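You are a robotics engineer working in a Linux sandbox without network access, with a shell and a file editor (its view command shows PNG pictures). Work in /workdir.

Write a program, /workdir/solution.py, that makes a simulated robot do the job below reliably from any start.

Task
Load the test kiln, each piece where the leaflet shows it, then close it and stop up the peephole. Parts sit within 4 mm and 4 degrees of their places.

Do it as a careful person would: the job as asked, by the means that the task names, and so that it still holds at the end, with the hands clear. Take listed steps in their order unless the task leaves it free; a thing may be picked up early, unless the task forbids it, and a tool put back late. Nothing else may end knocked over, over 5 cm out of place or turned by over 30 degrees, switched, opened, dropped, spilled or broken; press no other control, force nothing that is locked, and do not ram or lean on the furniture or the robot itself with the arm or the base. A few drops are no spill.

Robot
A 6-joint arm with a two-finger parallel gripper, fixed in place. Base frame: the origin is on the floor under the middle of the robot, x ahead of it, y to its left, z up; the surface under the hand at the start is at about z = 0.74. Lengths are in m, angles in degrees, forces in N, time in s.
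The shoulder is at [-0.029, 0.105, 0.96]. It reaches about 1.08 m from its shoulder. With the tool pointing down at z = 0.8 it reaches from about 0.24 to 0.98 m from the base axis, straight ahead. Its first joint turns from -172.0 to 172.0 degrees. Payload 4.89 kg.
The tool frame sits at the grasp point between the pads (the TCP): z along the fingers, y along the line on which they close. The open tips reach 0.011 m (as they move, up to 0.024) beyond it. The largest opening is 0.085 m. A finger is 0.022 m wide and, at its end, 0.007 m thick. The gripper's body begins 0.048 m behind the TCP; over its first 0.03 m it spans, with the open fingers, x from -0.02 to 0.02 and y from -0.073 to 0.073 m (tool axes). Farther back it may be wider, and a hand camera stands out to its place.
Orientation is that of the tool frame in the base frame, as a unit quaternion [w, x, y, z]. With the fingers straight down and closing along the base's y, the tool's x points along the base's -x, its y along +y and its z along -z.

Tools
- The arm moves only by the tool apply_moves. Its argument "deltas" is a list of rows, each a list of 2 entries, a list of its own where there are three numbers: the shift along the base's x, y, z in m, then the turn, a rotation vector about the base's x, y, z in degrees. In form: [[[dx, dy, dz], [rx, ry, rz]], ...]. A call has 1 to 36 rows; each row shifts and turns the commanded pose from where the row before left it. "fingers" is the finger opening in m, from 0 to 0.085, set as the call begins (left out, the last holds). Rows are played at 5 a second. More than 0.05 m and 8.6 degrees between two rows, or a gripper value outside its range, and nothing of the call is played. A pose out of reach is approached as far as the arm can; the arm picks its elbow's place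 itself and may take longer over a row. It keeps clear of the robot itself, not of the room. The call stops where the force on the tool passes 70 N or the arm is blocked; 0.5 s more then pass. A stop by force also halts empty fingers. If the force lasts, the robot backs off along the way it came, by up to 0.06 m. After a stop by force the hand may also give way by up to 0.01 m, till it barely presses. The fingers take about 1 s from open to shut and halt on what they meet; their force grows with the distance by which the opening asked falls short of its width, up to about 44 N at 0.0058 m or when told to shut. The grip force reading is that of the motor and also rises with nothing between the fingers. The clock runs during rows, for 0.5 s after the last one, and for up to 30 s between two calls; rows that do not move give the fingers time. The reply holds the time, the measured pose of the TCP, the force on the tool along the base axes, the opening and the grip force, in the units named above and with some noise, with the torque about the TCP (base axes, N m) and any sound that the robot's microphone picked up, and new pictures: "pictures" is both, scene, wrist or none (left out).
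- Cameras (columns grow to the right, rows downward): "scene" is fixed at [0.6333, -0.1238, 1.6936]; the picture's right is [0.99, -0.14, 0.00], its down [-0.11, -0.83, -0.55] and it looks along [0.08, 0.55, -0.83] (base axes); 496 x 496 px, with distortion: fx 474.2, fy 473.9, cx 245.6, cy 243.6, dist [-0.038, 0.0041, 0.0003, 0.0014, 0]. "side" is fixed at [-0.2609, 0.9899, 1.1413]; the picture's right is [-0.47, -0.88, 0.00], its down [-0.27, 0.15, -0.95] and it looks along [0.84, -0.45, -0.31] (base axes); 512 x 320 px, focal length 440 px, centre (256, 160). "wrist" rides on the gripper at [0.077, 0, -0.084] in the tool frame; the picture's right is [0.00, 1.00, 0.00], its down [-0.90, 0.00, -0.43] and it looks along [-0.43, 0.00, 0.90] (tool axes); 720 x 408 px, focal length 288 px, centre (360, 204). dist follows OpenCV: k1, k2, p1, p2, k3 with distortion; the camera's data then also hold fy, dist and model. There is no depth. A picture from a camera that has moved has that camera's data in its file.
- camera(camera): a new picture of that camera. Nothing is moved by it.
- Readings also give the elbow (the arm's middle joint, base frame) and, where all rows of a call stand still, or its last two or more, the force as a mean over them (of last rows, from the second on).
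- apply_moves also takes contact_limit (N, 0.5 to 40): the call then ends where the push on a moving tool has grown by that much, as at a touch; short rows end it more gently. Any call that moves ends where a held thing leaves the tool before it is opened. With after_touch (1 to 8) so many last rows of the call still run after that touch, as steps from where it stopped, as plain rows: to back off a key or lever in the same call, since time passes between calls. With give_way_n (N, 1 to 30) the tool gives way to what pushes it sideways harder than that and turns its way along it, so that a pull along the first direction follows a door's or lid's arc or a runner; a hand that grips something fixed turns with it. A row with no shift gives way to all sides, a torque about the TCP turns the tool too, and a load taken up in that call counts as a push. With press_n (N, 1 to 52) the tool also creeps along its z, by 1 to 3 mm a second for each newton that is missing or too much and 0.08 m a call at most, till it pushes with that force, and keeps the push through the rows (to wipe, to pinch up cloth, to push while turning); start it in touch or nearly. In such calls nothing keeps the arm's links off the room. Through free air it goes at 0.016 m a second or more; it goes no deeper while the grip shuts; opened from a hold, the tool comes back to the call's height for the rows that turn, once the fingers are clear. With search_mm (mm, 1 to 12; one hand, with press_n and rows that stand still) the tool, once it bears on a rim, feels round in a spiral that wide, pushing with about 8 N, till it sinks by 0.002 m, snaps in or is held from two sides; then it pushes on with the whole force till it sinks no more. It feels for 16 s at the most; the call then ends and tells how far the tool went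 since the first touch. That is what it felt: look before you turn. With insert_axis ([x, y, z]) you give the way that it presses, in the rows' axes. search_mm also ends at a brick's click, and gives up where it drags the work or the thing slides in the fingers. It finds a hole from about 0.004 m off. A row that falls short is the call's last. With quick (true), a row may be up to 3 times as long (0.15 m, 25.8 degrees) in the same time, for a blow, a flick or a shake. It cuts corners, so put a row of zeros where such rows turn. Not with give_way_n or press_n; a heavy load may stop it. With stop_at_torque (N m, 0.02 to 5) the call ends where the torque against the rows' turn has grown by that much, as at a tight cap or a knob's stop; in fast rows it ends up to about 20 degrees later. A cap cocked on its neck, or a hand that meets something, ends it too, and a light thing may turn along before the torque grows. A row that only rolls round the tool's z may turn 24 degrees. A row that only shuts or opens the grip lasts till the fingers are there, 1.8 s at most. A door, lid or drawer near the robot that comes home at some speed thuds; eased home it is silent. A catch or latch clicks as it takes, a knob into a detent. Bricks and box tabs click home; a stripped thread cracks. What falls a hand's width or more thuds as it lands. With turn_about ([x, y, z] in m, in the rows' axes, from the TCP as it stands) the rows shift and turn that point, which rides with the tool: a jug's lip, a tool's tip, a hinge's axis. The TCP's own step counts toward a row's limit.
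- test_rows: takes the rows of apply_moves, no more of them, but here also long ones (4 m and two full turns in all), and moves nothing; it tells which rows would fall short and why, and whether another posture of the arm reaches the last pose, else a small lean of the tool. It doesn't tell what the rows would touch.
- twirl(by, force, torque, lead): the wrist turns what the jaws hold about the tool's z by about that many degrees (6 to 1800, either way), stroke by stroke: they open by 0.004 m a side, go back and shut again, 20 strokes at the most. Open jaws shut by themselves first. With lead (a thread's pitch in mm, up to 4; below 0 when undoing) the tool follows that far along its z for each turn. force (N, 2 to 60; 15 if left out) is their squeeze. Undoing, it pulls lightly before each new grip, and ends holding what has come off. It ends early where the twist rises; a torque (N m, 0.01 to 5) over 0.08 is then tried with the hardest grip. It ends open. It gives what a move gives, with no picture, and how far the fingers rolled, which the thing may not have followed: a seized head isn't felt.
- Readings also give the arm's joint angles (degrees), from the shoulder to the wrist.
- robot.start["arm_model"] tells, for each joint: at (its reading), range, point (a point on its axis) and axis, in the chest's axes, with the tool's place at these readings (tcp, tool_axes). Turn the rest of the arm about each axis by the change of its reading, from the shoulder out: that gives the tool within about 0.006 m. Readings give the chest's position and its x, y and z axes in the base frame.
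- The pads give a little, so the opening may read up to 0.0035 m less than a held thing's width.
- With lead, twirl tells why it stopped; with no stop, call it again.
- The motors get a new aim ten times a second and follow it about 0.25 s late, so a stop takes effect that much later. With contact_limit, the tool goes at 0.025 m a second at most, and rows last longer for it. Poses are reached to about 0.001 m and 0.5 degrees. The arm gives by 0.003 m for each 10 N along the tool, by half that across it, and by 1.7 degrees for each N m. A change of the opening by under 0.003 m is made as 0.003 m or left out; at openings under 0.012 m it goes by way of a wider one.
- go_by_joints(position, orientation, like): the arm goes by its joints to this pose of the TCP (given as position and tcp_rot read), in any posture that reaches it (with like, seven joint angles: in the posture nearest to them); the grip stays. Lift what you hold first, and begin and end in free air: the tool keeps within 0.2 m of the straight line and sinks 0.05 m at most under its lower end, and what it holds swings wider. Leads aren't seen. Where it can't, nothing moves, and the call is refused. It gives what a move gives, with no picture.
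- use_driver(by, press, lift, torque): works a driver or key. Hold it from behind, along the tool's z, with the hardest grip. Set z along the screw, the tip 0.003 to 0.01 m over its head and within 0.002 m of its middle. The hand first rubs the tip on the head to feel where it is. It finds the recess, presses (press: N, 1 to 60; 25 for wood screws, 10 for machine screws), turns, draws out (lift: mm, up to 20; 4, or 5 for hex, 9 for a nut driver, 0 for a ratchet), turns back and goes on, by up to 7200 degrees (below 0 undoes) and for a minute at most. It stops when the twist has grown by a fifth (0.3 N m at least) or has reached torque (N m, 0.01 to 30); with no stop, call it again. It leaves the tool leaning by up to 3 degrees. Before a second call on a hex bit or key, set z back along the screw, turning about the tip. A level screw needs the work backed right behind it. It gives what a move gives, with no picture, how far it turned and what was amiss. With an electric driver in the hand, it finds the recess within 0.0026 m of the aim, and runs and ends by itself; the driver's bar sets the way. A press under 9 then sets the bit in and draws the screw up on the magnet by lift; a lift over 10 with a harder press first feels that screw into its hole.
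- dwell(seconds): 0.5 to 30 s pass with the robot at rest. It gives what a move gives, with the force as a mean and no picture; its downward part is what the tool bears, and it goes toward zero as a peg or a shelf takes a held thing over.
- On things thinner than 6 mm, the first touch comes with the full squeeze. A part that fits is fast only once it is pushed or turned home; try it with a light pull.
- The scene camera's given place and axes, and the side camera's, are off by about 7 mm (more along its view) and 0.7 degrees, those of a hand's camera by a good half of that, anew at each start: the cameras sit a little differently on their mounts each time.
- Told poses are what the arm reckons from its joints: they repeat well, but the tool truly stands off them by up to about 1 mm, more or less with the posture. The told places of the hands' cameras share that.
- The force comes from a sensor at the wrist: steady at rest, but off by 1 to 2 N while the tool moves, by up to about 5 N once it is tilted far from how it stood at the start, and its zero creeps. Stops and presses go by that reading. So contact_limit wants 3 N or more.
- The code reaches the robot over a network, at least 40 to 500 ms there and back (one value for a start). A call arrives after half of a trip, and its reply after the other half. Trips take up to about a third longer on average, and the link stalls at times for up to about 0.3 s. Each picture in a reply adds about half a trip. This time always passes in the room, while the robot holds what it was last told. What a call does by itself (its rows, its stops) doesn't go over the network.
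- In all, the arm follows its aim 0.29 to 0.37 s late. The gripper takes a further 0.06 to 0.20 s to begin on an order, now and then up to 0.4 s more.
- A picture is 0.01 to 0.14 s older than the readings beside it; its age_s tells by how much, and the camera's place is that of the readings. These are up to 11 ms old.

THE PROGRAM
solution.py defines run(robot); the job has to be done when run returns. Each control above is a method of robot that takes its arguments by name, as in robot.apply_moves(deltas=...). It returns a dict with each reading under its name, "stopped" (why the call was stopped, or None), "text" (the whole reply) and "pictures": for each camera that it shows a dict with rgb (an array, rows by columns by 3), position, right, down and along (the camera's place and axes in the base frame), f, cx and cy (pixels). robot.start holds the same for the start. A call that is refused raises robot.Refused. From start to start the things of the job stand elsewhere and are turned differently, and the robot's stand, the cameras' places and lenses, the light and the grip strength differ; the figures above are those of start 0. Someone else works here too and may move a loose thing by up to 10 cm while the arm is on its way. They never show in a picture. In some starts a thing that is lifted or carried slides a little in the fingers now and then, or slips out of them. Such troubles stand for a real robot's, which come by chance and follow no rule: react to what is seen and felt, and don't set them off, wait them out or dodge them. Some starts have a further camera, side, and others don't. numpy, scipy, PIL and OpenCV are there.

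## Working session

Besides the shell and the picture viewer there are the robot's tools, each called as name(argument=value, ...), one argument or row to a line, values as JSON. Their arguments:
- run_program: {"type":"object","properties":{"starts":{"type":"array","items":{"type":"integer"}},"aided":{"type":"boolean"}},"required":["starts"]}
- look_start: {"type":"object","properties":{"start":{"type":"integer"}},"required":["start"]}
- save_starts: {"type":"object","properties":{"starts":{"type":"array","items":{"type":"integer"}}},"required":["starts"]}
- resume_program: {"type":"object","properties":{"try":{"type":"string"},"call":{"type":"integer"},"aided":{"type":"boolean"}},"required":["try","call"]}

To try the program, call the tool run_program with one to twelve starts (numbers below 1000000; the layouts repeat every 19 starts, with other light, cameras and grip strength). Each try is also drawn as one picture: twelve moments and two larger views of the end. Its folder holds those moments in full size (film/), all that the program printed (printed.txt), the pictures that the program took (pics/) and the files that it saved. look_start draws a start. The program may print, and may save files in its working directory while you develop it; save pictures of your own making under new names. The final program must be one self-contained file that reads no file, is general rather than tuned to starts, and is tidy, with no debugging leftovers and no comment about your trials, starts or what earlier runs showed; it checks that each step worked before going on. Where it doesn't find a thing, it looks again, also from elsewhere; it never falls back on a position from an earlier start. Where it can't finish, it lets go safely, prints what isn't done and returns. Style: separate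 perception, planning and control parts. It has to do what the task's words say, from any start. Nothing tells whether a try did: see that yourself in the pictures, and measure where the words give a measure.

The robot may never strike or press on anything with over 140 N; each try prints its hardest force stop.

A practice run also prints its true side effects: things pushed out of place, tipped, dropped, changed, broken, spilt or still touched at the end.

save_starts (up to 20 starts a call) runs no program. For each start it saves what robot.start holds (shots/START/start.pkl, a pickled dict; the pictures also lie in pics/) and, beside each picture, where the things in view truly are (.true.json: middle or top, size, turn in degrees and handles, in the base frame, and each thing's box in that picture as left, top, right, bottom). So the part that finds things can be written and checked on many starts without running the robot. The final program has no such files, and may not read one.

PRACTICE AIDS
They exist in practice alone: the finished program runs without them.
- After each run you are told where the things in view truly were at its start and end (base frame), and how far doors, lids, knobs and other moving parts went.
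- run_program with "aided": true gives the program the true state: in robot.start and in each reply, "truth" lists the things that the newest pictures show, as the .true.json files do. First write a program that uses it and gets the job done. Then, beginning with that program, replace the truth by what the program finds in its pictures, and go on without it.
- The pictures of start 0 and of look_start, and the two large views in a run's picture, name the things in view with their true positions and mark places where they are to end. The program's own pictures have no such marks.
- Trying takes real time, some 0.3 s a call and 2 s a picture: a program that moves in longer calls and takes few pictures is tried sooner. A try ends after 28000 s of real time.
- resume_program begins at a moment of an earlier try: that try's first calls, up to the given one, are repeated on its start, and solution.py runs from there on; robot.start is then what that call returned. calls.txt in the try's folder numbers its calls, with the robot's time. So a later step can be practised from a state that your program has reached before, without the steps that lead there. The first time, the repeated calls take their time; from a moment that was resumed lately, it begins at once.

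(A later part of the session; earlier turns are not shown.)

```bash
cd /workdir && cat src/d_scene.py src/e_arm.py
```

```text
LIKELY, CLEARLY_BETTER = 0.5, 0.12


def likeliest(things, views, others):
    """The thing that the views bear out best, with its likeness; a later one has to be clearly better."""
    best, best_score = None, -1.0
    for thing in things:
        score = likeness(thing, views, others)
        if score > best_score + CLEARLY_BETTER:
            best, best_score = thing, score
    return best, best_score


class Scene:
    """What is believed to stand where. `lost` has the last known poses of pieces that have gone."""

    def __init__(self, kiln):
        self.kiln, self.table = kiln, None
        self.cards, self.pieces, self.lost = [], [], []

    @property
    def things(self):
        return [self.kiln, *self.cards, *self.pieces]

    @property
    def level(self):
        return self.kiln.pose[2, 3]

    @property
    def missing(self):
        """The shapes that are not accounted for, the large ones first."""
        wanted = Counter(step.shape for step in STEPS) - Counter(piece.shape for piece in self.pieces)
        return sorted(wanted.elements(), key=lambda shape: -shape.radius)

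    def without(self, piece):
        scene = copy.copy(self)
        scene.pieces = [other for other in self.pieces if other is not piece]
        return scene

    def replace(self, piece, seen):
        """Believe a piece to be as it was seen or, with None, to be lost."""
        self.pieces = self.without(piece).pieces
        if seen:
            self.pieces.append(seen)
        else:
            self.lost.append(piece)

    def target(self, step):
        """Where a step's piece belongs; the lid and the bung go by the wall section as it sits."""
        wall = step.shape in (LID, BUNG) and self.placed(WALL_STEP)
        return (wall.pose @ inverse(WALL_STEP.place) if wall else self.kiln.pose) @ step.place

    def placed(self, step):
        """The piece that sits in a step's place, or None."""
        target = self.target(step)
        return next((piece for piece in self.pieces
                     if piece.shape is step.shape and (offset(piece, target) < step.slack).all()), None)

    def open_steps(self):
        return [step for step in STEPS if not self.placed(step)]

    def next_step(self):
        return next(iter(self.open_steps()), None)

    def piece_for(self, step):
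        """The nearest piece that would do for a step and has no place yet, or None."""
        taken = [self.placed(other) for other in STEPS]
        free = [piece for piece in self.pieces if piece.shape is step.shape and piece not in taken]
        return min(free, key=lambda piece: offset(piece, self.target(step))[0], default=None)

    def take_stock(self, views):
        """The first look round: the pieces, the cards, and the part of the table known to be there."""
        self.find_missing(views)
        for shape in (LEAFLET, PLAN_CARD):
            found = find(shape, views, next(self.areas(shape)), self.things)
            self.cards += [card for score, card in found[:1] if score > 0.8 * LIKELY]
        corners = np.vstack([thing.corners for thing in (self.kiln, *self.pieces)]) * (1, 1, 0)
        self.table = Solid(np.vstack([corners, corners + 2 * Z]))

    def areas(self, shape):
        """Where a shape may stand, as (frame, half width, half depth): the table, then on other things."""
        yield self.kiln.pose, 0.75, 0.5
        levels = {FLOOR * MM} | {step.place[2, 3] for step in STEPS if step.shape is shape}
        for level in sorted(levels):
            yield shift(level * Z) @ self.kiln.pose, 0.14, 0.14
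        for piece in self.pieces:
            deck = DECKS.get(piece.shape)
            if deck:
                yield (standing_at(*piece.middle[:2], piece.bottom + deck * MM, 0),
                       piece.shape.radius, piece.shape.radius)

    def find_missing(self, views):
        for shape in self.missing:
            best, best_score = None, LIKELY
            for area in self.areas(shape):
                for score, thing in find(shape, views, area, self.things)[:1]:
                    if score > 0.4 * LIKELY:
                        perched = refine(thing, views, self.things, PERCHED, reaches=(8, 6, 4, 3, 2, 1.5))
                        thing, score = likeliest([thing, perched], views, self.things)
                    if score > best_score:
                        best, best_score = thing, score
                if best_score > LIKELY + CLEARLY_BETTER:
                    break
            note('found', shape.name, round(best_score, 2), best and apply(inverse(self.kiln.pose), best.middle).round(3), best and round(angle_between(best.pose[:3, 2], Z)), thing=best)
            self.pieces += [best] if best else []

    def review(self, views):
        """Look over the pieces that the views show well; a belief gives way to clear evidence only."""
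        for piece in list(self.pieces):
            others = self.without(piece).things
            if sum(Outline(piece, view, others, most=100).share for view in views) > 0.9:
                shifted = settle(piece, views, others)
                seen, score = likeliest([piece, shifted, refine(shifted, views, others, PERCHED)], views, others)
                if seen is not piece or score < 0.55: note('review', piece.shape.name, round(likeness(piece, views, others), 2), round(score, 2), offset(seen, piece.pose).round(4), thing=seen)
                self.replace(piece, seen if score > 0.6 * LIKELY else None)

    def sight(self, piece, views):
        """Measure a piece anew near its believed pose; gives it as it is seen, or None."""
        others = self.without(piece).things
        fit = settle(piece, views, others)
        fits = [fit, refine(fit, views, others, PERCHED)] if len(views) > 1 else [fit]
        seen, score = likeliest(fits, views, others)
        note('sight', piece.shape.name, round(score, 2), offset(seen, piece.pose).round(4), thing=seen)
        seen = seen if score > LIKELY else None
        self.replace(piece, seen)
        return seen


class Hold:
    """A piece in the fingers, posed in the tool frame and followed there by the hand's camera."""

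    def __init__(self, thing, width):
        self.thing, self.width = thing, width
        self.seen = None

    def watch(self, view, others):
        """Follow any slide since the last picture; the first picture only tells how the piece looks."""
        before = (self.seen or self.thing).moved(view.tool)
        guesses = [before]
        if self.seen:
            twisted = search(before, view, 0, 15, others, plane=view.tool)
            guesses += [search(guess, view, 14 * MM, 15, others, plane=view.tool @ turn(90 * X))
                        for guess in (before, twisted)]
        fits = [refine(guess, [view], others, IN_FINGERS, view.tool) for guess in guesses]
        best, score = likeliest([before, *fits] if self.seen else fits, [view], others)
        seen = best.moved(inverse(view.tool))
        note('hold', seen.shape.name, round(likeness(before, [view], others), 2), round(score, 2), *(() if best is before else (((seen.middle - (self.seen or self.thing).middle) / MM).round(1), turn_between((self.seen or self.thing).pose, seen.pose).round(1), 'SLID' if self.seen else '')), thing=best)
        if self.seen is None:
            self.seen = seen
        elif score > 0.8 * LIKELY:
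            self.thing, self.seen = self.thing.moved(seen.pose @ inverse(self.seen.pose)), seen
# ======================================================================================
# Planning
# ======================================================================================

class Kinematics:
    """The six joints of the arm, in the posture that it starts in (elbow up, wrist outward)."""

    def __init__(self, start):
        model = start["arm_model"]
        point, axis = np.array(model["point"]), np.array(model["axis"])
        self.hub = np.array(start["chest position"]) + point[0]
        self.upper = length(np.cross(point[3] - point[1], axis[1]))
        self.fore = length(np.cross(point[4] - point[3], axis[1]))
        self.aside = (point[5] - point[0]) @ axis[1]
        self.wrist = (point[5] - point[6]) @ axis[5]
        self.hand = (np.array(model["tcp"]) - point[5]) @ axis[6]
        self.limits = np.delete(np.array(model["range"]), 2, axis=0)

    def joints(self, pose, spare=0.0):
        """The joint angles for a tool pose, or None; `spare` is the reach to keep in hand."""
        x, z = pose[:3, 0], pose[:3, 2]
        centre = pose[:3, 3] - self.hand * z - self.hub
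        radius = np.hypot(centre[0], centre[1])
        if radius < 0.3:
            return None
        pan = np.arctan2(centre[1], centre[0]) - np.arcsin(self.aside / radius)
        out, side = np.array([np.cos(pan), np.sin(pan), 0]), np.array([-np.sin(pan), np.cos(pan), 0])
        link = unit(np.cross(z, side))
        wrist = centre - self.wrist * link
        stretch = np.hypot(wrist @ out, wrist[2])
        if stretch > self.upper + self.fore - spare:
            return None
        elbow = np.arccos(min((stretch ** 2 - self.upper ** 2 - self.fore ** 2)
                              / (2 * self.upper * self.fore), 0.999))
        lift = (np.arctan2(wrist @ out, wrist[2])
                - np.arctan2(self.fore * np.sin(elbow), self.upper + self.fore * np.cos(elbow)))
        pitch = np.arctan2(-link[2], link @ out)
        roll = np.arctan2(np.cross(x, link) @ z, -link @ x)
        angles = np.degrees([pan, lift, elbow, lift + elbow - pitch, np.arccos(z @ side), roll])
        inside = (angles > self.limits[:, 0]) & (angles < self.limits[:, 1])
        return angles if inside.all() else None

    def reaches(self, pose, spare=6 * MM):
        """Whether the pose is in reach with some stretch and some roll to spare."""
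        angles = self.joints(pose, spare)
        return angles is not None and abs(angles[5]) < self.limits[5, 1] - 1000 * spare

    def flight(self, start, end, level, tuck):
        """Tool poses that rise to a level, drawn in by `tuck`, go round the arm's base and come down.

        The hand turns the way that keeps the last joint off its stops. None if a pose is out of reach.
        """
        first, last = self.joints(start, -5 * MM), self.joints(end)
        if first is None or last is None:
            return None
        spin = (last[0] - last[5]) - (first[0] - first[5])
        spin += wrap(bearing(end[:, 1]) - bearing(start[:, 1]) - spin)
        unspun = turn(-spin * Z) @ end
        places = []
        for pose, angles in ((start, first), (end, last)):
            out = pose[:2, 3] - self.hub[:2]
            places.append(np.array([length(out), angles[0] + wrap(bearing(out) - angles[0]), pose[2, 3]]))
        corners = np.array([(*places[0], 0), (places[0][0] - tuck, places[0][1], level, 0),
                            (places[1][0] - tuck, places[1][1], level, 1), (*places[1], 1)])
        poses = [start]
        for a, b in itertools.pairwise(corners):
            count = int(np.ceil(length((b - a) * (1, np.radians(a[0]), 1, np.radians(spin) / 8)) / 0.02))
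            for radius, pan, z, share in np.linspace(a, b, count + 1)[1:]:
                pose = turn(spin * share * Z) @ blend(start, unspun, share)
                pose[:3, 3] = apply(turn(pan * Z), (radius, 0, z)) + self.hub * (1, 1, 0)
                if self.joints(pose, 2 * MM) is None:
                    return None
                poses.append(pose)
        return poses


def hand_pose(place, heading, lean=0.0):
    """Fingers down and the camera facing the heading; a lean tips the fingers that way too."""
    return shift(place) @ turn(heading * Z) @ turn((180 - lean) * Y)


def viewpoint(target, heading, lean, distance):
    """The tool pose whose camera shows the target in the part of the picture free of fingers."""
    pose = hand_pose((0, 0, 0), heading, lean)
    sight = apply(turn(14 * Y), CAMERA_ALONG)
    return shift(target - apply(pose, CAMERA_AT + distance * sight)) @ pose
```

```bash
cd /workdir && cat src/f_plan.py src/g_control.py
```

```text
# Where the pads bear (mm in the thing's frame), the camera's heading, the width gripped, how far the
# tips may pass that point, the level that they keep above, and how little the site is liked.
Site = namedtuple("Site", "point heading width depth floor cost", defaults=[2.5, 0])
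Grip = namedtuple("Grip", "tool width cost")
Move = namedtuple("Move", "grip pick target cost piece", defaults=[None])

SITES = {
    PINK_DISH: [Site((0, 0, 18), 0, 44, 12)],
    YELLOW_DISH: [Site((0, 0, 18), 0, 44, 12)],
    CUP: [Site((0, 0, 26), 0, 40, 13)],
    VASE: [Site((0, 0, 18), 0, 42, 9)],
    BOWL: [Site((0, 0, 24), 0, 46, 13)],
    PROP: [Site((aside, 0, 26), 0, 18, 10, cost=abs(aside) / 12) for aside in (0, -20, 20, -40, 40, -52, 52)],
    SHELF: [Site((0, aside, 6), 90, 52, 5, 1.8, abs(aside) / 8) for aside in (0, -20, 20, -40, 40)],
    CONE_PACK: [Site((0, 0, 8), 0, 18, 6), Site((0, 0, 8), 90, 42, 6, cost=1)],
    WALL: [Site((aside, y, 95), heading, 22, 18, cost=abs(aside) / 6)
           for y in (-84, 84) for heading in (0, 180) for aside in (0, -20, 20, -40, 40)]
    + [Site((x, aside, 95), heading, 22, 18, cost=abs(aside) / 6)
       for x in (-84, 84) for heading in (90, -90) for aside in (-30, 30, -45, 45)],
    LID: [Site((0, 0, 43), heading, 31.5, 12, 28) for heading in range(0, 90, 15)],
    BUNG: [Site((0, -17, 12), heading, 24, 9) for heading in (90, -90)]
    + [Site((0, 0, 12), heading, 50, 9, cost=2) for heading in (0, 180)]}
PICK_ROOM, PLACE_ROOM = 12 * MM, 7 * MM
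HOVER = 0.07


@functools.cache
def grips(shape):
    """The ways to hold a shape, the best first. The hand leans only about its closing line."""
    found, body = [], [Thing(shape, np.eye(4))]
    for site, lean in itertools.product(SITES[shape], (0, 10, -10, 20, -20, 30, -30, 40)):
        room = site.point[2] - site.floor - 11 * abs(np.sin(np.radians(lean)))
        depth, width = min(site.depth, room / np.cos(np.radians(lean))) * MM, site.width * MM
        tool = hand_pose(MM * np.array(site.point), site.heading, lean) @ shift((depth - finger_reach(width)) * Z)
        if depth > 1.5 * MM and clearance(hand_at(tool, width + PICK_ROOM), body) > 2 * MM:
            blind = clearance(apply(tool, [CAMERA_AT]), body) < 0.035
            found.append(Grip(tool, width, site.cost + (lean / 20) ** 2 + 0.2 * (lean < 0) + 3 * blind))
    return sorted(found, key=lambda grip: grip.cost)


def hand_at(tool, opening, held=None):
    """Points of the hand, and of what it holds, at a tool pose."""
    points = hand_points(round(opening / MM))
    if held:
        points = np.vstack([points, held.shell])
    return apply(tool, points)


class Planner:
    """Chooses what to move next, and the grips, resting places and ways through the air for it.

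    `shunned` lists tool poses at which something has gone wrong; others are preferred to them.
    """

    RELAY_COST = 4

    def __init__(self, kinematics, scene, shunned=()):
        self.kinematics, self.scene, self.shunned = kinematics, scene, list(shunned)

    def without(self, piece):
        return Planner(self.kinematics, self.scene.without(piece), self.shunned)

    def next_move(self, piece, target=None, waiting=()):
        """The move that brings a piece toward its target (None: aside), or else one that clears its way."""
        planner = self.without(piece)
        ends = [piece] if target is None else [piece, Thing(piece.shape, target)]
        blockers = [other for end in ends for other in planner.in_the_way(end)]
        if not blockers:
            move = planner.move(piece, target)
            if move:
                return move._replace(piece=piece)
            near = [other for other in planner.scene.pieces
                    if min(length(other.middle - end.middle) for end in ends) < other.shape.radius + 0.2]
            blockers = (other for other in near if planner.without(other).move(piece, target))
        moves = (self.next_move(other, None, [*waiting, piece]) for other in blockers if other not in waiting)
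        return next(filter(None, moves), None)

    def way_out(self, thing):
        """The straight shift that takes a thing from where it is into free air."""
        if thing.shape is BUNG and (offset(thing, self.scene.target(STEPS[-1])) < (0.025, 20)).all():
            return -0.045 * unit(thing.pose[:3, 1] * (1, 1, 0))
        tops = [other.top for other in self.scene.pieces
                if clearance(thing.shell * (1, 1, 0) + (other.bottom + 0.008) * Z, [other]) < 0.03]
        return max([HOVER, *(top + 0.02 - thing.bottom for top in tops)]) * Z

    def in_the_way(self, thing):
        """The pieces that a thing would run into on its way out."""
        way = self.way_out(thing)
        swept = np.vstack([thing.shell + share * way for share in np.linspace(0.1, 1, 16)])
        return [other for other in self.scene.pieces
                if (thing.shape, other.shape) != (BUNG, WALL) and clearance(swept, [other]) < -2.5 * MM]

    def stance(self, thing, grip, room, out):
        """The best of the tool poses that hold a thing by a grip, as (cost, pose); None if there is none."""
        options = []
        for yaw in range(0, 360, thing.shape.symmetry or 15):
            tool = thing.pose @ turn(yaw * Z) @ grip.tool
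            if self.kinematics.reaches(out @ tool) and self.kinematics.reaches(tool):
                gap = clearance(hand_at(tool, grip.width + room), self.scene.things, thing.bottom + 2 * MM)
                if gap > 1.5 * MM:
                    roll = self.kinematics.joints(tool)[5]
                    failures = sum(is_near(tool, other, 0.01, 25) for other in self.shunned)
                    options.append((12 * MM / gap + (roll / 130) ** 2 + 2 * failures, tool))
        return min(options, key=lambda option: option[0], default=None)

    def stances(self, thing, room):
        """The grips by which a thing can be held where it is, as (cost, grip, tool pose), the best first."""
        out = shift(self.way_out(thing))
        found = [(grip, self.stance(thing, grip, room, out)) for grip in grips(thing.shape)]
        return sorted(((grip.cost + stance[0], grip, stance[1]) for grip, stance in found if stance),
                      key=lambda entry: entry[0])

    def onward(self, stances, thing, room, limit=np.inf):
        """Of stances taken elsewhere, the best whose grip also serves for the thing where it is."""
        best, out = None, shift(self.way_out(thing))
        for cost, grip, tool in stances:
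            if cost >= limit:
                break
            stance = self.stance(thing, grip, room, out)
            if stance and cost + stance[0] < limit:
                limit = cost + stance[0]
                best = Move(grip, tool, stance[1] @ inverse(grip.tool), limit)
        return best

    def move(self, thing, target):
        """How to bring a thing to its target or, where that is better, first to a rest on the table."""
        picks = self.stances(thing, PICK_ROOM)
        if target is None:
            return self.aside(thing, picks)
        best = self.onward(picks, Thing(thing.shape, target), PLACE_ROOM)
        if not picks or (best and best.cost < picks[0][0] + self.RELAY_COST):
            return best
        places = self.stances(Thing(thing.shape, target), PLACE_ROOM)
        for cost, rest in self.rests(thing) if places else ():
            limit = (best.cost if best else np.inf) - cost - self.RELAY_COST
            first = self.onward(picks, rest, PICK_ROOM, limit - places[0][0])
            second = first and self.onward(places, rest, PICK_ROOM, limit - first.cost)
            if second:
                best = first._replace(cost=first.cost + second.cost + cost + self.RELAY_COST)
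        return best

    def aside(self, thing, stances):
        """The best move to a rest on the table from one of these stances, or None."""
        best = None
        for cost, rest in self.rests(thing) if stances else ():
            move = self.onward(stances, rest, PICK_ROOM, (best.cost if best else np.inf) - cost)
            best = move._replace(cost=move.cost + cost) if move else best
        return best

    def rests(self, thing):
        """Free places on the table for a thing, as (cost, thing), the near and roomy ones first."""
        shape, found = thing.shape, []
        for point in apply(self.scene.kiln.pose, level_grid(0.55, 0.25, 0.05)).reshape(-1, 3):
            distance = length((point - thing.middle)[:2])
            if distance > 0.5 or self.scene.table.distance(point) > -0.7 * shape.radius:
                continue
            for yaw in range(0, shape.symmetry or 1, 30):
                rest = Thing(shape, standing_at(*point, bearing(thing.pose[:, 0]) + yaw))
                gap = clearance(rest.shell, self.scene.things)
                if gap > 0.03:
                    found.append((6 * distance + abs(wrap(yaw)) / 180 + 80 * (0.05 - gap), rest))
        return sorted(found, key=lambda entry: entry[0])

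    def route(self, start, end, opening, held=None):
        """Tool poses from start to end that are in reach and clear, no higher than need be; or None."""
        things = [*self.scene.things, *self.scene.lost]

        def gap(tool):
            points = hand_at(tool, opening, held)
            return min(clearance(points, things), points[:, 2].min() - self.scene.level)

        enough = min(0.025, gap(start) - MM, gap(end) - MM)
        best, best_gap = None, min(4 * MM, enough)
        for rise, tuck in sorted(itertools.product((0, 0.04, 0.08, 0.13, 0.2), (0, 0.03, 0.08, 0.16)), key=sum):
            level = max(start[2, 3], end[2, 3]) + rise
            poses = self.kinematics.flight(start, end, level, tuck)
            least = min(map(gap, poses)) if poses else -1
            if least >= enough:
                return poses
            if least > best_gap:
                best, best_gap = poses, least
        return best

    def outlook(self, target, heading, distance, lean=0):
        """A pose in reach and in free air from which the camera shows the target, or None."""
        things = [*self.scene.things, *self.scene.lost]
        for more_lean, more_turn in itertools.product((0, 8, -8, 16, 24, 32), (0, -25, 25)):
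            pose = viewpoint(target, heading + more_turn, lean + more_lean, distance)
            if self.kinematics.reaches(pose) and clearance(hand_at(pose, WIDEST_OPENING), things) > 0.03:
                return pose
        return None
# ======================================================================================
# Control
# ======================================================================================

class Trouble(Exception):
    """A step went wrong in a way that another attempt may mend."""


def row_between(start, end):
    return [(end[:3, 3] - start[:3, 3]).tolist(), turn_between(start, end).tolist()]


def paced(poses, step):
    """Poses along this way, `step` apart at most, with a soft start and a soft stop."""
    costs = [max(length(b[:3, 3] - a[:3, 3]) / step, length(turn_between(a, b)) / 7.5, 1e-6)
             for a, b in itertools.pairwise(poses)]
    marks = np.r_[0, np.cumsum(costs)]
    for count in itertools.count(1):
        speeds = np.minimum(np.minimum(np.arange(1, count + 1), np.arange(count, 0, -1)) / 3, 1)
        if speeds.sum() >= marks[-1]:
            break
    places = np.interp(np.cumsum(speeds) / speeds.sum() * marks[-1], marks, np.arange(len(poses)))
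    legs = np.minimum(places.astype(int), len(poses) - 2)
    return [blend(poses[leg], poses[leg + 1], place - leg) for leg, place in zip(legs, places)]


class Arm:
    """Moves, grips and pictures. `aim` is the pose that the motors have been told."""

    STILL = [[0, 0, 0], [0, 0, 0]]
    MOST_ROWS = 36

    def __init__(self, robot):
        self.robot = robot
        self.reading = robot.start
        self.aim = self.pose
        self.lens = Lens(robot.start["pictures"]["wrist"], self.pose)

    @property
    def pose(self):
        pose = shift(self.reading["position"])
        pose[:3, :3] = Rotation.from_quat(np.roll(self.reading["tcp_rot"], -1)).as_matrix()
        return pose

    @property
    def opening(self):
        return self.reading["gripper_width"]

    def call(self, rows, **options):
        """Play rows; tells whether they were stopped."""
        try:
            self.reading = self.robot.apply_moves(deltas=rows, **options)
        except self.robot.Refused as refusal:
            raise Trouble(f"a move was refused: {refusal}") from refusal
        if self.reading["stopped"]:
            self.aim = self.pose
        return bool(self.reading["stopped"])

    def play(self, poses, **options):
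        """Go through poses, a row each, until the last or a stop; tells whether there was a stop."""
        rows = [row_between(a, b) for a, b in itertools.pairwise([self.aim, *poses])]
        for first in range(0, len(rows), self.MOST_ROWS):
            if self.call(rows[first:first + self.MOST_ROWS], **options):
                return True
        # The aim is drawn toward the reading, which takes out sag and drift but not every jitter.
        self.aim = blend(poses[-1], self.pose, 0.3 if is_near(self.pose, poses[-1], 1.2 * MM, 0.8) else 1)
        return False

    def follow(self, poses, step=0.02, **options):
        """Go through the poses in free air and end precisely at the last."""
        goal = poses[-1]
        for _ in range(3):
            if self.play(paced([self.aim, *poses], step), **options):
                raise Trouble(f"a move was {self.reading['stopped'].split(';')[0]}")
            if is_near(self.pose, goal, 1.2 * MM, 0.8) or not is_near(self.pose, goal, 0.03, 10):
                break
            poses = [goal]
        if not is_near(self.pose, goal, 4 * MM, 2):
            raise Trouble("the arm did not get to its pose")

    def feel(self, goal, limit, beyond=0.0, engagement=0.0):
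        """Go straight to a pose, and `beyond` it, until a touch; gives how far short the tool ends.

        The last millimetres go slowly; over an `engagement` the tool also gives way to the sides,
        so that a chamfer can guide it.
        """
        way = unit(goal[:3, 3] - self.aim[:3, 3])
        options, step = ({"give_way_n": 1}, 0.5 * MM) if engagement else ({}, MM)

        def short():
            return float((goal[:3, 3] - self.pose[:3, 3]) @ way)

        def advance(distance, pace, **more):
            count = int(np.ceil(distance / pace))
            poses = [shift(way * distance * (row + 1) / count) @ self.aim for row in range(count)]
            return bool(poses) and self.play(poses, contact_limit=limit, **more)

        touched = advance(short() - engagement - 4 * MM, 5 * MM)
        for _ in range(4):
            if not touched and short() + beyond > MM:
                touched = advance(min(short() + beyond, self.MOST_ROWS * step), step, **options)
        if "left the tool" in (self.reading["stopped"] or ""):
            raise Trouble("the piece has slipped out")
        return short()

    def feel_round(self, way):
        """Press along a direction and feel round for a hole."""
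        self.call([self.STILL] * 2, press_n=6, search_mm=5, insert_axis=unit(way).tolist())
        self.aim = self.pose

    def set_fingers(self, opening):
        self.call([self.STILL] * 4, fingers=float(opening))

    def look(self):
        self.call([self.STILL], pictures="wrist")
        return View(self.reading["pictures"]["wrist"], self.lens, self.pose, self.opening)
```

```bash
cd /workdir && cat src/h_job.py dev/hook.py dev/lib.py dev/show.py dev/t9.py dev/t11.py dev/t12.py dev/build.sh
```

```text
class Loader:
    """Does the leaflet's steps one after the other, checks each, and mends what goes wrong."""

    MOST_ATTEMPTS = 8   # for one step
    MOST_MOVES = 10     # for one step, with those that clear its way
    SQUEEZE = 8 * MM

    # Outlooks over the table, in the kiln's frame: x, y, heading, distance, lean.
    ROUND = [(-0.3, 0.17, 10, 0.46, 22), (-0.4, -0.16, 0, 0.42, 3), (0, -0.17, 0, 0.42, 3),
             (0.4, -0.16, 0, 0.42, 3), (0.33, 0.15, -10, 0.46, 22), (0, 0.2, 0, 0.47, 24)]
    SECOND_ROUND = [(-0.2, 0.1, -40, 0.42, 5), (-0.5, 0.1, 30, 0.42, 15), (-0.35, -0.15, 70, 0.42, 0),
                    (0, -0.15, 70, 0.42, 0), (0, -0.15, -70, 0.42, 0), (0.35, -0.15, -70, 0.42, 0),
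                    (0.5, 0.1, -30, 0.42, 15), (0.2, 0.1, 40, 0.42, 5)]

    def __init__(self, robot):
        self.arm = Arm(robot)
        self.kinematics = Kinematics(robot.start)
        self.scene = self.planner = self.hold = None

    def work(self):
        self.survey()
        attempts, step = Counter(), STEPS[0]
        while attempts[step] < self.MOST_ATTEMPTS:
            try:
                self.regain()
                step = self.scene.next_step()
                if step is None or step.covers:
                    self.check_kiln(step)
                if step is None:
                    return
                self.load(step)
            except Trouble as trouble:
                print(f"{step.shape.name if step else 'last check'}: {trouble}")
            attempts[step] += 1
        raise Trouble("too many attempts")

    def withdraw(self):
        """Let go of anything still held where it is borne, and take the hand clear."""
        if self.hold and self.is_holding():
            self.arm.feel(shift((self.scene.level - self.arm.aim[2, 3]) * Z) @ self.arm.aim, 5)
            self.arm.set_fingers(self.hold.width + PLACE_ROOM)
        if self.scene and self.arm.aim[2, 3] < self.scene.level + 0.25:
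            self.arm.feel(shift(0.1 * Z) @ self.arm.aim, 10)

    # ---- getting about and looking

    def go(self, pose, opening=WIDEST_OPENING):
        held = self.hold and self.hold.thing
        poses = None if pose is None else self.planner.route(self.arm.aim, pose, opening, held)
        if poses is None:
            raise Trouble("there is no clear way")
        if held:
            self.arm.follow(poses, 0.03)
        else:
            self.arm.follow(poses, 0.045, fingers=float(opening))

    def look_from(self, outlooks):
        """Pictures from those of the outlooks (target, heading, distance, lean) that can be got to."""
        views = []
        for outlook in outlooks:
            try:
                self.go(self.planner.outlook(*outlook))
                views.append(self.arm.look())
            except Trouble as trouble:
                print(f"an outlook is left out: {trouble}")
        return views

    def over_table(self, outlooks):
        kiln = self.scene.kiln.pose
        return [(apply(kiln, (x, y, 0)), bearing(kiln[:, 1]) + heading, distance, lean)
                for x, y, heading, distance, lean in outlooks]

    def around(self, point, distance=0.3, veer=35, lean=8):
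        """Two outlooks on a point, from the kiln's front left and front right."""
        return [(point, bearing(self.scene.kiln.pose[:, 1]) + side, distance, lean) for side in (-veer, veer)]

    def kiln_guesses(self):
        """Places at which to look for the kiln: what the fixed cameras suggest, then all round."""
        pictures, hand = self.arm.robot.start["pictures"], self.arm.pose[:3, 3]
        for name in ("scene", "side"):
            if name in pictures:
                yield from guess_kiln(View(pictures[name], Lens(pictures[name])), hand)
        for veer in (0, -35, 35, -70, 70):
            yield Thing(KILN, turn((bearing(hand) + veer) * Z) @ standing_at(0.7, 0, TABLE_Z, 0))

    def find_kiln(self):
        """Find the kiln base and calibrate the hand's camera on it; gives the views of it."""
        for guess in self.kiln_guesses():
            self.scene = Scene(guess)
            self.planner = Planner(self.kinematics, self.scene)
            self.arm.lens.mount = np.eye(4)
            views = self.look_from([(guess.middle, bearing(guess.middle), 0.38, 0)])
            found = views and guess_kiln(views[0], self.arm.pose[:3, 3])
            note('kiln', [round(edge_support(kiln, views[0])[0], 2) for kiln in found])
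            if not found or edge_support(found[0], views[0])[0] < 0.3:
                continue
            kiln = self.scene.kiln = face_front(found[0], views)
            views += self.look_from((kiln.middle, bearing(kiln.pose[:, 1]) + veer, 0.28, lean)
                                    for veer, lean in ((-135, -15), (-65, 0), (65, 0), (135, -15)))
            kiln = self.scene.kiln = face_front(calibrate(kiln, views), views)
            note('calibrated', [round(edge_support(kiln, view)[0], 2) for view in views])
            if len(views) > 2 and np.mean([edge_support(kiln, view)[0] for view in views]) > LIKELY:
                return views
        self.scene = None
        raise Trouble("the kiln is nowhere to be seen")

    def survey(self):
        views = self.find_kiln()
        self.arm.lens.grey = measure_grey(self.scene.kiln, views)
        views += self.look_from(self.over_table(self.ROUND))
        self.scene.kiln = calibrate(self.scene.kiln, views)
        self.scene.take_stock(views)
        note('survey', self.scene.kiln.pose[:3, 3].round(4), round(bearing(self.scene.kiln.pose[:, 0]), 2), len(views), len(self.scene.pieces), len(self.scene.cards), scene=self.scene)
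        if self.scene.missing:
            self.search()

    def search(self):
        """Look for missing pieces: where they were last, then over the table, then from other sides."""
        spots = [(*piece.middle[:2], self.scene.level + 0.04) for piece in self.scene.lost]
        rounds = [self.around(np.array(spot), 0.33) for spot in spots]
        for outlooks in rounds + [self.over_table(self.SECOND_ROUND), self.over_table(self.ROUND)]:
            views = self.look_from(outlooks)
            if views:
                self.scene.find_missing(views)
                self.scene.review(views)
                self.scene.find_missing(views)
            if not self.scene.missing:
                break
        self.scene.lost = []

    def regain(self):
        """After a setback, put down what is still in the fingers and find what has gone astray."""
        if self.hold and self.is_holding():
            self.set_aside()
        elif self.hold:
            self.scene.lost.append(self.hold.thing.moved(self.arm.pose))
            self.hold = None
        if self.scene.lost:
            self.search()

    def check_kiln(self, step):
        """See that all steps before this one (None: all steps) still hold."""
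        middle = self.scene.kiln.middle + (0.04 if step else 0.09) * Z
        self.scene.review(self.look_from(self.around(middle)))
        if self.scene.next_step() is not step:
            raise Trouble("something in the kiln is out of place")

    # ---- handling

    def is_holding(self):
        return self.arm.opening > self.hold.width - 0.7 * self.SQUEEZE

    def load(self, step):
        """Bring a piece to a step's place, and see that it is there."""
        if not self.scene.piece_for(step):
            self.search()
        for _ in range(self.MOST_MOVES):
            if self.scene.placed(step):
                note('placed', step.shape.name, (offset(self.scene.placed(step), self.scene.target(step)) / (MM, 1)).round(1))
                return
            piece, target = self.scene.piece_for(step), self.scene.target(step)
            if not piece:
                raise Trouble("it is nowhere to be seen")
            move = self.planner.next_move(piece, target)
            if not move:
                self.scene.replace(piece, None)
                raise Trouble("no grip serves")
            final = (offset(Thing(step.shape, move.target), target) < step.slack).all()
            note('move', move.piece.shape.name, round(move.cost, 1), round(move.grip.cost, 1), self.kinematics.joints(move.pick).round(), '' if final else 'relay')
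            if self.pick(move):
                self.put(move.target, step.engagement if final else 0.0)

    def pick(self, move):
        """Take a piece up; False if it stands so far from its believed pose that a new plan is due."""
        piece, width = move.piece, move.grip.width
        out = shift(self.planner.without(piece).way_out(piece))
        self.go(out @ move.pick, width + PICK_ROOM)
        seen = self.scene.sight(piece, [self.arm.look()])
        if not seen:
            raise Trouble(f"the {piece.shape.name} is not where it was")
        if (offset(seen, piece.pose) > (5 * MM, 4)).any():
            return False
        tool = aligned(seen, piece.pose).pose @ inverse(piece.pose) @ move.pick
        self.arm.follow([out @ tool])
        met = self.arm.feel(tool, 6) > 2.5 * MM
        if not met:
            self.arm.set_fingers(width - self.SQUEEZE)
            note('grip', round(self.arm.opening / MM, 1), self.arm.reading['finger_force'], self.arm.reading['wrist_force'], ((self.arm.pose - tool)[:3, 3] / MM).round(1))
        if met or abs(self.arm.opening - width + MM) > 4.5 * MM:
            self.planner.shunned.append(tool)
            self.scene.replace(seen, None)
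            self.arm.set_fingers(width + PICK_ROOM)
            self.arm.follow([out @ tool])
            raise Trouble("the fingers met something" if met else "the fingers did not shut on the piece")
        self.scene.pieces.remove(seen)
        self.hold = Hold(Thing(piece.shape, inverse(move.grip.tool)), width)
        self.hold.watch(self.arm.look(), self.scene.things)
        self.arm.follow([out @ tool])
        return True

    def put(self, target, engagement=0.0):
        """Set the held piece down at a pose, let go once it is borne there, and see how it sits."""
        piece, width = Thing(self.hold.thing.shape, target), self.hold.width
        way = self.planner.way_out(piece)
        out, sideways = shift(way), way[2] == 0
        self.go(out @ target @ inverse(self.hold.thing.pose), width)
        for attempt in range(3):
            self.hold.watch(self.arm.look(), self.scene.things)
            if not self.is_holding():
                raise Trouble("the piece has slipped out")
            tool = target @ inverse(self.hold.thing.pose)
            self.arm.follow([out @ tool])
            short = self.arm.feel(tool, 8 if engagement else 5, 8 * MM, engagement)
            if sideways and attempt > 0 and short > 3.5 * MM:
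                self.arm.feel_round(-way)
                short = (self.arm.pose - tool)[:3, 3] @ unit(way)
            note('touch', round(short / MM, 1), self.arm.reading['wrist_force'], round(self.arm.opening / MM, 1), ((self.arm.pose - tool)[:3, 3] @ target[:3, :3] / MM).round(1))
            if short < (3.5 * MM if sideways or attempt == 0 else 0.01):
                break
            self.arm.follow([shift(way - short * unit(way)) @ self.arm.aim])
        else:
            raise Trouble("the piece does not go home")
        self.arm.set_fingers(width + PLACE_ROOM)
        self.hold = None
        self.scene.pieces.append(piece)
        self.arm.follow([shift(way - short * unit(way)) @ self.arm.aim])
        self.arm.set_fingers(WIDEST_OPENING)
        views = self.look_from(self.around(piece.middle, 0.2, 55, 15)) if sideways else [self.arm.look()]
        if not self.scene.sight(piece, views):
            raise Trouble(f"the {piece.shape.name} is not as it was put")

    def set_aside(self):
        """Put the held piece on a free place on the table."""
        grip = Grip(inverse(self.hold.thing.pose), self.hold.width, 0)
        move = self.planner.aside(self.hold.thing.moved(self.arm.pose), [(0, grip, self.arm.pose)])
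        if not move:
            raise Trouble("there is no place to put it down")
        self.put(move.target)


def run(robot):
    loader = Loader(robot)
    try:
        loader.work()
        print("The kiln is loaded and closed, and the peephole is stopped.")
    except Trouble as trouble:
        steps = loader.scene.open_steps() if loader.scene else STEPS
        print(f"Given up ({trouble}). Not in place: {', '.join(step.shape.name for step in steps)}.")
        try:
            loader.withdraw()
        except Trouble as further:
            print(f"The hand could not be taken clear: {further}")

# ---- dev hook
import pickle, traceback, time
_notes = []
def note(*a, thing=None, scene=None):
    _notes.append((_L.n, len(_L.shots) - 1, ' '.join(map(str, a)), thing and (thing.shape.name, thing.pose), scene and [(t.shape.name, t.pose) for t in scene.things]))
class _Log:
    def __init__(s, robot): s._r = robot; s.start = robot.start; s.Refused = robot.Refused; s.shots = []; s.last = robot.start; s.n = 0; s.calls = []
    def __getattr__(s, name):
        f = getattr(s._r, name)
        def call(**kw):
            r = f(**kw); s.n += 1
            if 'position' in r: s.last = r
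            s.calls.append((s.n, name, kw, {k: v for k, v in r.items() if k != 'pictures'}))
            if r.get('stopped') and 'contact_limit' not in kw or 'sound' in r: note('!!', r.get('stopped'), r.get('sound'))
            for cam, p in (r.get('pictures') or {}).items():
                s.shots.append(dict(cam=cam, pic=p, n=s.n, r={k: s.last[k] for k in ('position', 'tcp_rot', 'gripper_width', 't')}, truth=r.get('truth')))
            return r
        return call
_run = run
_print = print
def print(*a): note('PRINT', *a); _print(*a)
_Arm_init = Arm.__init__
def _init(self, robot): _Arm_init(self, robot); _L.lens = self.lens
Arm.__init__ = _init
def run(robot):
    global _L
    _L = _Log(robot); t0 = time.process_time()
    try: _run(_L)
    except Exception: note(traceback.format_exc()); _print(traceback.format_exc()[-400:])
    finally:
        note('cpu', round(time.process_time() - t0), 'sim', _L.last['t'], 'pictures', len(_L.shots))
        for s in _L.shots: s['pic'] = {**s['pic'], 'rgb': None}
        pickle.dump(dict(start={k: v for k, v in robot.start.items() if k != 'pictures'}, shots=_L.shots, notes=_notes, calls=_L.calls, mount=_L.lens.mount, seat=_L.lens.seat, grey=_L.lens.grey), open('log.pkl', 'wb'))
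        open('notes.txt', 'w').write('\n'.join(f'{n} p{i} {t}' for n, i, t, _, _ in _notes) + '\n')
import glob, pickle, json, sys, time
for _f in sorted(glob.glob('/workdir/src/*.py')): exec(compile(open(_f).read(), _f, 'exec'))
def note(*a,**k): pass
def quat_pose(r):
    q=r['tcp_rot'];T=shift(r['position']);T[:3,:3]=Rotation.from_quat([q[1],q[2],q[3],q[0]]).as_matrix();return T
def grid(ims,n,f):
    ims=list(ims)
    while len(ims)%n: ims.append(ims[0]*0)
    cv2.imwrite(f,np.vstack([np.hstack(ims[j:j+n]) for j in range(0,len(ims),n)])[...,::-1].clip(0,255).astype(np.uint8))
def overlay(view,things,others=(),k=1,col=(0,255,255)):
    im=cv2.resize(view.image.clip(0,255).astype(np.uint8),None,fx=k,fy=k,interpolation=cv2.INTER_CUBIC)
    for t in things:
        for p in Outline(t,view,[o for o in others if o is not t]).pixels: cv2.circle(im,tuple(((p*k-.5)*16).astype(int)),9,col,-1,cv2.LINE_AA,4)
    return im
def zoom(view,thing,others=(),size=240,scale=1.5,label=''):
    c=view.project(thing.middle);k=size/2/(scale*max(thing.shape.radius,thing.shape.height/2)/view.pixel_size(thing.middle))
    M=np.array([[-k,0,size/2+k*(c[0]-.5)],[0,-k,size/2+k*(c[1]-.5)]]);im=cv2.warpAffine(view.image.clip(0,255).astype(np.uint8),M,(size,size),flags=cv2.INTER_CUBIC)
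    for q in Outline(thing,view,others).pixels: cv2.circle(im,tuple(((M@[q[0]-.5,q[1]-.5,1])*16).astype(int)),10,(0,255,255),-1,cv2.LINE_AA,4)
    cv2.putText(im,label,(3,14),0,.45,(255,255,0),1);return im
def load(run,lens=None):
    start,shots=pickle.load(open(f'/workdir/runs/{run}/log.pkl','rb'));lens=lens or Lens()
    return start,[View(s['pic'],lens,quat_pose(s['r']),s['r']['gripper_width']) for s in shots if s['cam']=='wrist']
def truth(n):
    d={}
    import os
    for f in glob.glob(f'/workdir/shots/{n%19}/pics/*.true.json'):
        for t in json.load(open(f))['things']: d[(t['name'],tuple(t['centre']))]=t
    return list(d.values())
SH={'kiln prop':PROP,'kiln shelf':SHELF,'pink unfired dish':PINK_DISH,'yellow unfired dish':YELLOW_DISH,'blue unfired cup':CUP,'green unfired vase':VASE,'purple unfired bowl':BOWL,'witness cone pack':CONE_PACK,'kiln wall section':WALL,'kiln lid':LID,'peephole bung':BUNG}
def true_things(n): return [Thing(SH[t['name']],standing_at(*t['centre'][:2],TABLE_Z,t['yaw'])) for t in truth(n) if t['name'] in SH]
def calibrated(n):
    cal=pickle.load(open('/workdir/dev/cal.pkl','rb'));start,V=load(f'007_start{n}');V[0].lens.mount=cal[n][1];return start,V,Thing(KILN,cal[n][0])
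def err(t,T):
    o=min((o for o in T if o.shape is t.shape),key=lambda o:length(o.middle-t.middle),default=None)
    if o is None: return 0,0
    return length(o.middle-t.middle)/MM, wrap(bearing(t.pose[:,0])-bearing(o.pose[:,0]),t.shape.symmetry) if t.shape.symmetry else 0
NAMES={s.name:s for s in (KILN,PINK_DISH,YELLOW_DISH,CUP,VASE,BOWL,PROP,SHELF,CONE_PACK,WALL,LID,BUNG,LEAFLET,PLAN_CARD)}
class Run:
    def __init__(s,run):
        s.dir=glob.glob(f'/workdir/runs/*{run}')[0];s.__dict__.update(pickle.load(open(s.dir+'/log.pkl','rb')));s.lens=Lens.__new__(Lens);s.lens.seat=s.__dict__.get('seat',inverse(quat_pose(s.shots[0]['r']))@Lens(s.shots[0]['pic']).seat);s.lens.mount=s.mount;s.lens.grey=s.grey
        s.files=sorted(glob.glob(s.dir+'/pics/*_wrist.png'),key=lambda f:int(f.split('/')[-1].split('_')[0]))[1:]
        s.shots=[x for x in s.shots if x['cam']=='wrist']
        sc=[n[4] for n in s.notes if n[4]];s.scene=[Thing(NAMES[a],p) for a,p in sc[0]] if sc else None
    def view(s,i):
        sh=s.shots[i];return View({**sh['pic'],'rgb':cv2.imread(s.files[i])[...,::-1]},s.lens,quat_pose(sh['r']),sh['r']['gripper_width'])
    def things(s,i): return [Thing(NAMES[n[3][0]],n[3][1]) for n in s.notes if n[1]==i and n[3]]
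def topview(k,things,extra=(),s=700):
    im=np.full((int(.7*s),int(1.3*s),3),255,np.uint8);f=lambda P:np.int32((apply(inverse(k.pose),P)[:,:2]*(1,-1)+(.65,.38))*s)
    for t in things:
        for so in t.shape.bulk: cv2.polylines(im,[cv2.convexHull(f(apply(t.pose,so.corners)))],True,(0,0,0),1,cv2.LINE_AA)
    for P in extra:
        for q in f(P): cv2.circle(im,tuple(map(int,q)),1,(255,0,0),-1)
    return im
exec(open('/workdir/dev/lib.py').read())
R=Run(sys.argv[1]);ims=[];z=sys.argv[2]=='z'
for i in map(int,sys.argv[2+z:]):
    v=R.view(i);T=R.things(i)
    im=zoom(v,T[-1],size=360,scale=1.7) if z else overlay(v,T[-1:]);cv2.putText(im,str(i),(5,20),0,.7,(255,255,0),2);ims.append(im)
grid(ims,4 if z else 2,'view/a.png')
exec(open('/workdir/dev/lib.py').read())
cal=pickle.load(open('dev/cal.pkl','rb'))
def layout(n):
    s=pickle.load(open(f'shots/{n}/start.pkl','rb'));kin=Kinematics(s)
    if n in cal: k=Thing(KILN,cal[n][0])
    else:
        k=guess_kiln(View(s['pictures']['scene'],Lens(s['pictures']['scene'])),np.array(s['position']))[0];k=Thing(KILN,standing_at(*k.pose[:2,3],TABLE_Z,-45))
    sc=Scene(k);sc.pieces=true_things(n);c=np.vstack([t.corners for t in sc.things]);sc.table=Solid(np.vstack([c*(1,1,0),c*(1,1,0)+2*Z]))
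    return sc,Planner(kin,sc)
def play(sc,P):
    out=''
    for _ in range(20):
        st=sc.next_step()
        if not st: break
        out+=' | '+st.shape.name[:4]
        for i in range(10):
            if sc.placed(st): break
            t1=time.time();m=P.next_move(sc.piece_for(st),sc.target(st))
            if m is None: return out+' NONE'
            t=m.piece;Q=P.without(t);held=Thing(t.shape,inverse(m.grip.tool));e=Thing(t.shape,m.target)
            r=Q.route(shift(Q.way_out(t))@m.pick,shift(Q.way_out(e))@m.target@m.grip.tool,m.grip.width,held)
            if m.cost>5 or i or r is None or t.shape is not st.shape: out+=' %sc%.1f g%.1f%s(%.0fs)'%('' if t.shape is st.shape else '['+t.shape.name+']',m.cost,m.grip.cost,'' if r else ' NOROUTE',time.time()-t1)
            sc.replace(t,e)
        else: return out+' LOOP'
    return out
if __name__=='__main__' and sys.argv[0].endswith('t9.py'):
  for n in map(int,sys.argv[1:]):
    t0=time.time();o=play(*layout(n));print(n,round(time.time()-t0),o,flush=True)
# estimates against the truth (aided runs)
exec(open('/workdir/dev/lib.py').read())
import collections
E=collections.defaultdict(list)
for run in sys.argv[1:]:
    R=Run(run);k=R.scene[0].pose;own=collections.defaultdict(list)
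    for n in R.notes:
        if n[3] and R.shots[n[1]]['truth']:
            t=Thing(NAMES[n[3][0]],n[3][1]);T=[x for x in R.shots[n[1]]['truth'] if SH.get(x['name']) is t.shape]
            if not T: continue
            x=min(T,key=lambda x:length(x['centre']-t.middle));d=(t.middle-x['centre'])@k[:3,:3]/MM
            kind=n[2].split()[0]+('+' if n[2].startswith(('sight','review')) and t.bottom>k[2,3]+.02 else '')
            if length(d)<15: own[kind,t.shape.name].append(d)
    m=np.median(np.vstack([d for kk,v in own.items() if kk[0]=='sight+' for d in v]),0);print(run,'bias',m.round(1))
    for kk,v in own.items(): E[kk]+=[d-m for d in v]
for kk in sorted(E): a=np.array(E[kk]);print(kk,len(a),a.mean(0).round(1),a.std(0).round(1),np.abs(a).max(0).round(1))
exec(open('/workdir/dev/lib.py').read())
import collections
E=collections.defaultdict(list)
for run in sys.argv[1:]:
    R=Run(run)
    for n in R.notes:
        if n[3] and n[2].startswith('sight'):
            t=Thing(NAMES[n[3][0]],n[3][1]);v=R.view(n[1]);e,c=edge_support(t,v)[0],colour_support(t,v)
            if e*c>.15: E[t.shape.name].append((e,c,run[-2:]+'p%d'%n[1]))
for k,v in E.items():
    e=np.array([x[0] for x in v]);c=np.array([x[1] for x in v]);print(f'{k:14s} n{len(v)} edge min {e.min():.2f} {v[e.argmin()][2]} med {np.median(e):.2f}  colour min {c.min():.2f} {v[c.argmin()][2]} med {np.median(c):.2f}')
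#!/bin/sh
cd /workdir && cat src/*.py dev/hook.py > solution.py && python -c "import solution" && rm -rf __pycache__
```

```bash
cd /workdir && for r in 0 3 9 10; do echo "== $r"; grep -E "review|PRINT|calibr|kiln|cpu" runs/014_start$r/notes.txt | head -32 | cut -c1-150; done
```

```text
== 0
2 p0 kiln [0.71, 0.24, 0.25]
10 p4 calibrated [0.81, 0.88, 0.86, 0.91, 0.9]
94 p28 review bung 0.71 0.84 [0.0012 0.1016]
94 p28 review prop 0.75 0.89 [0.0014 0.7616]
202 p54 review bung 0.7 0.85 [0.0015 0.1058]
202 p54 review purple bowl 0.55 0.55 [0. 0.]
227 p60 review shelf 0.03 0.03 [0. 0.]
227 p60 review shelf 0.15 0.15 [0. 0.]
227 p60 review purple bowl 0.51 0.51 [0. 0.]
227 p60 PRINT lid: something in the kiln is out of place
231 p62 review pink dish 0.0 0.0 [0. 0.]
231 p62 review yellow dish 0.04 0.04 [0. 0.]
252 p72 review prop 0.28 0.28 [0. 0.]
252 p72 review prop 0.03 0.19 [0.0155 8.723 ]
252 p72 review shelf 0.0 0.0 [0. 0.]
252 p72 review shelf 0.1 0.1 [0. 0.]
264 p78 review cone pack 0.55 0.69 [0.0014 0.081 ]
264 p78 review shelf 0.41 0.41 [0. 0.]
264 p78 review shelf 0.41 0.41 [0. 0.]
280 p86 review shelf 0.51 0.51 [0. 0.]
280 p86 review shelf 0.51 0.51 [0. 0.]
292 p92 review shelf 0.33 0.33 [0. 0.]
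292 p92 review shelf 0.33 0.33 [0. 0.]
292 p92 PRINT pink dish: it is nowhere to be seen
309 p100 review cone pack 0.52 0.7 [0.0012 0.5611]
309 p100 review shelf 0.47 0.47 [0. 0.]
309 p100 review shelf 0.47 0.47 [0. 0.]
321 p106 review shelf 0.35 0.35 [0. 0.]
321 p106 review shelf 0.35 0.35 [0. 0.]
321 p106 PRINT pink dish: it is nowhere to be seen
338 p114 review shelf 0.5 0.5 [0. 0.]
338 p114 review shelf 0.5 0.5 [0. 0.]
== 3
2 p0 kiln [0.8]
10 p4 calibrated [0.8, 0.15, 0.87, 0.91, 0.16]
45 p15 PRINT yellow dish: the fingers met something
49 p17 review cone pack 0.69 0.82 [0.0015 0.9249]
210 p57 review shelf 0.36 0.36 [0. 0.]
210 p57 review purple bowl 0.54 0.54 [0. 0.]
218 p59 PRINT wall section: there is no clear way
233 p63 review prop 0.64 0.79 [2.0000e-04 1.3844e+00]
233 p63 review shelf 0.43 0.43 [0. 0.]
278 p73 review bung 0.72 0.86 [0.005  1.1891]
278 p73 review prop 0.62 0.89 [0.0061 4.2782]
278 p73 review shelf 0.05 0.05 [0. 0.]
278 p73 review shelf 0.28 0.28 [0. 0.]
278 p73 PRINT lid: something in the kiln is out of place
282 p75 review pink dish 0.0 0.0 [0. 0.]
282 p75 review yellow dish 0.03 0.03 [0. 0.]
282 p75 review prop 0.14 0.14 [0. 0.]
282 p75 review blue cup 0.77 0.89 [0.0007 0.    ]
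286 p77 review shelf 0.02 0.02 [0. 0.]
286 p77 review shelf 0.02 0.02 [0. 0.]
302 p85 review prop 0.34 0.34 [0. 0.]
302 p85 review bung 0.69 0.83 [0.0025 0.6347]
302 p85 review shelf 0.02 0.02 [0. 0.]
302 p85 review shelf 0.02 0.02 [0. 0.]
314 p91 review prop 0.15 0.15 [0. 0.]
314 p91 review purple bowl 0.56 0.69 [0.0013 0.    ]
343 p105 PRINT pink dish: it is nowhere to be seen
373 p119 PRINT pink dish: it is nowhere to be seen
402 p133 PRINT pink dish: it is nowhere to be seen
431 p147 PRINT pink dish: it is nowhere to be seen
461 p161 PRINT pink dish: it is nowhere to be seen
490 p175 PRINT pink dish: it is nowhere to be seen
== 9
2 p0 kiln [0.48, 0.22, 0.21, 0.1]
10 p4 calibrated [0.78, 0.89, 0.88, 0.87, 0.9]
94 p28 review shelf 0.7 0.95 [0.0012 0.3134]
94 p28 review bung 0.66 0.78 [0.0056 2.2169]
94 p28 review prop 0.77 0.94 [0.0017 0.6026]
94 p28 PRINT shelf: something in the kiln is out of place
221 p60 review prop 0.51 0.66 [0.0102 1.6036]
221 p60 review shelf 0.37 0.37 [0. 0.]
221 p60 review purple bowl 0.54 0.54 [0. 0.]
221 p60 PRINT wall section: something in the kiln is out of place
331 p86 PRINT prop: a move was stopped in row 6: the held thing left the tool
335 p88 review bung 0.37 0.75 [0.0027 0.2172]
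335 p88 review prop 0.49 0.85 [0.0108 1.5282]
335 p88 review green vase 0.57 0.78 [2.0000e-03 6.5345e+00]
339 p90 review bung 0.42 0.78 [0.0037 0.9302]
339 p90 review shelf 0.65 0.91 [0.0014 0.0674]
358 p95 PRINT green vase: the green vase is not where it was
362 p97 review bung 0.53 0.8 [0.004 0.151]
362 p97 review cone pack 0.67 0.82 [0.0035 2.4262]
362 p97 review shelf 0.63 0.91 [0.0009 0.0947]
404 p106 PRINT blue cup: the fingers did not shut on the piece
408 p108 review shelf 0.63 0.83 [0.001  0.0754]
408 p108 review bung 0.45 0.79 [0.0037 0.1055]
463 p122 review bung 0.63 0.8 [0.0011 0.4686]
463 p122 review shelf 0.29 0.29 [0. 0.]
463 p122 PRINT wall section: something in the kiln is out of place
467 p124 review pink dish 0.0 0.0 [0. 0.]
467 p124 review prop 0.37 0.37 [0. 0.]
467 p124 review shelf 0.46 0.46 [0. 0.]
467 p124 review bung 0.68 0.82 [0.0012 0.1008]
483 p132 review prop 0.53 0.53 [0. 0.]
483 p132 review bung 0.47 0.75 [0.0039 0.4467]
== 10
2 p0 kiln [0.82, 0.29, 0.27, 0.26]
10 p4 calibrated [0.82, 0.92, 0.87, 0.93, 0.91]
94 p28 review bung 0.65 0.84 [0.0015 0.5561]
94 p28 review pink dish 0.65 0.79 [0.0009 0.0001]
217 p58 review bung 0.73 0.87 [0.0016 0.0337]
217 p58 review shelf 0.55 0.55 [0. 0.]
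217 p58 review purple bowl 0.53 0.53 [0. 0.]
242 p64 review shelf 0.03 0.03 [0. 0.]
242 p64 review shelf 0.15 0.15 [0. 0.]
242 p64 PRINT lid: something in the kiln is out of place
246 p66 review pink dish 0.0 0.0 [0. 0.]
246 p66 review yellow dish 0.05 0.05 [0. 0.]
246 p66 review prop 0.14 0.14 [0. 0.]
266 p76 review prop 0.28 0.28 [0. 0.]
266 p76 review shelf 0.06 0.06 [0. 0.]
266 p76 review shelf 0.0 0.0 [0. 0.]
280 p82 review bung 0.66 0.79 [1.4000e-03 2.2177e+00]
308 p96 review shelf 0.48 0.48 [0. 0.]
308 p96 PRINT pink dish: it is nowhere to be seen
324 p104 review blue cup 0.76 0.89 [0.0007 0.0005]
324 p104 review shelf 0.4 0.4 [0. 0.]
336 p110 review shelf 0.51 0.51 [0. 0.]
336 p110 PRINT pink dish: it is nowhere to be seen
352 p118 review shelf 0.5 0.5 [0. 0.]
364 p124 PRINT pink dish: it is nowhere to be seen
380 p132 review shelf 0.45 0.45 [0. 0.]
392 p138 PRINT pink dish: it is nowhere to be seen
408 p146 review shelf 0.5 0.5 [0. 0.]
420 p152 PRINT pink dish: it is nowhere to be seen
448 p166 review purple bowl 0.54 0.68 [1.8000e-03 2.6487e+00]
448 p166 review shelf 0.54 0.54 [0. 0.]
448 p166 PRINT pink dish: it is nowhere to be seen
```

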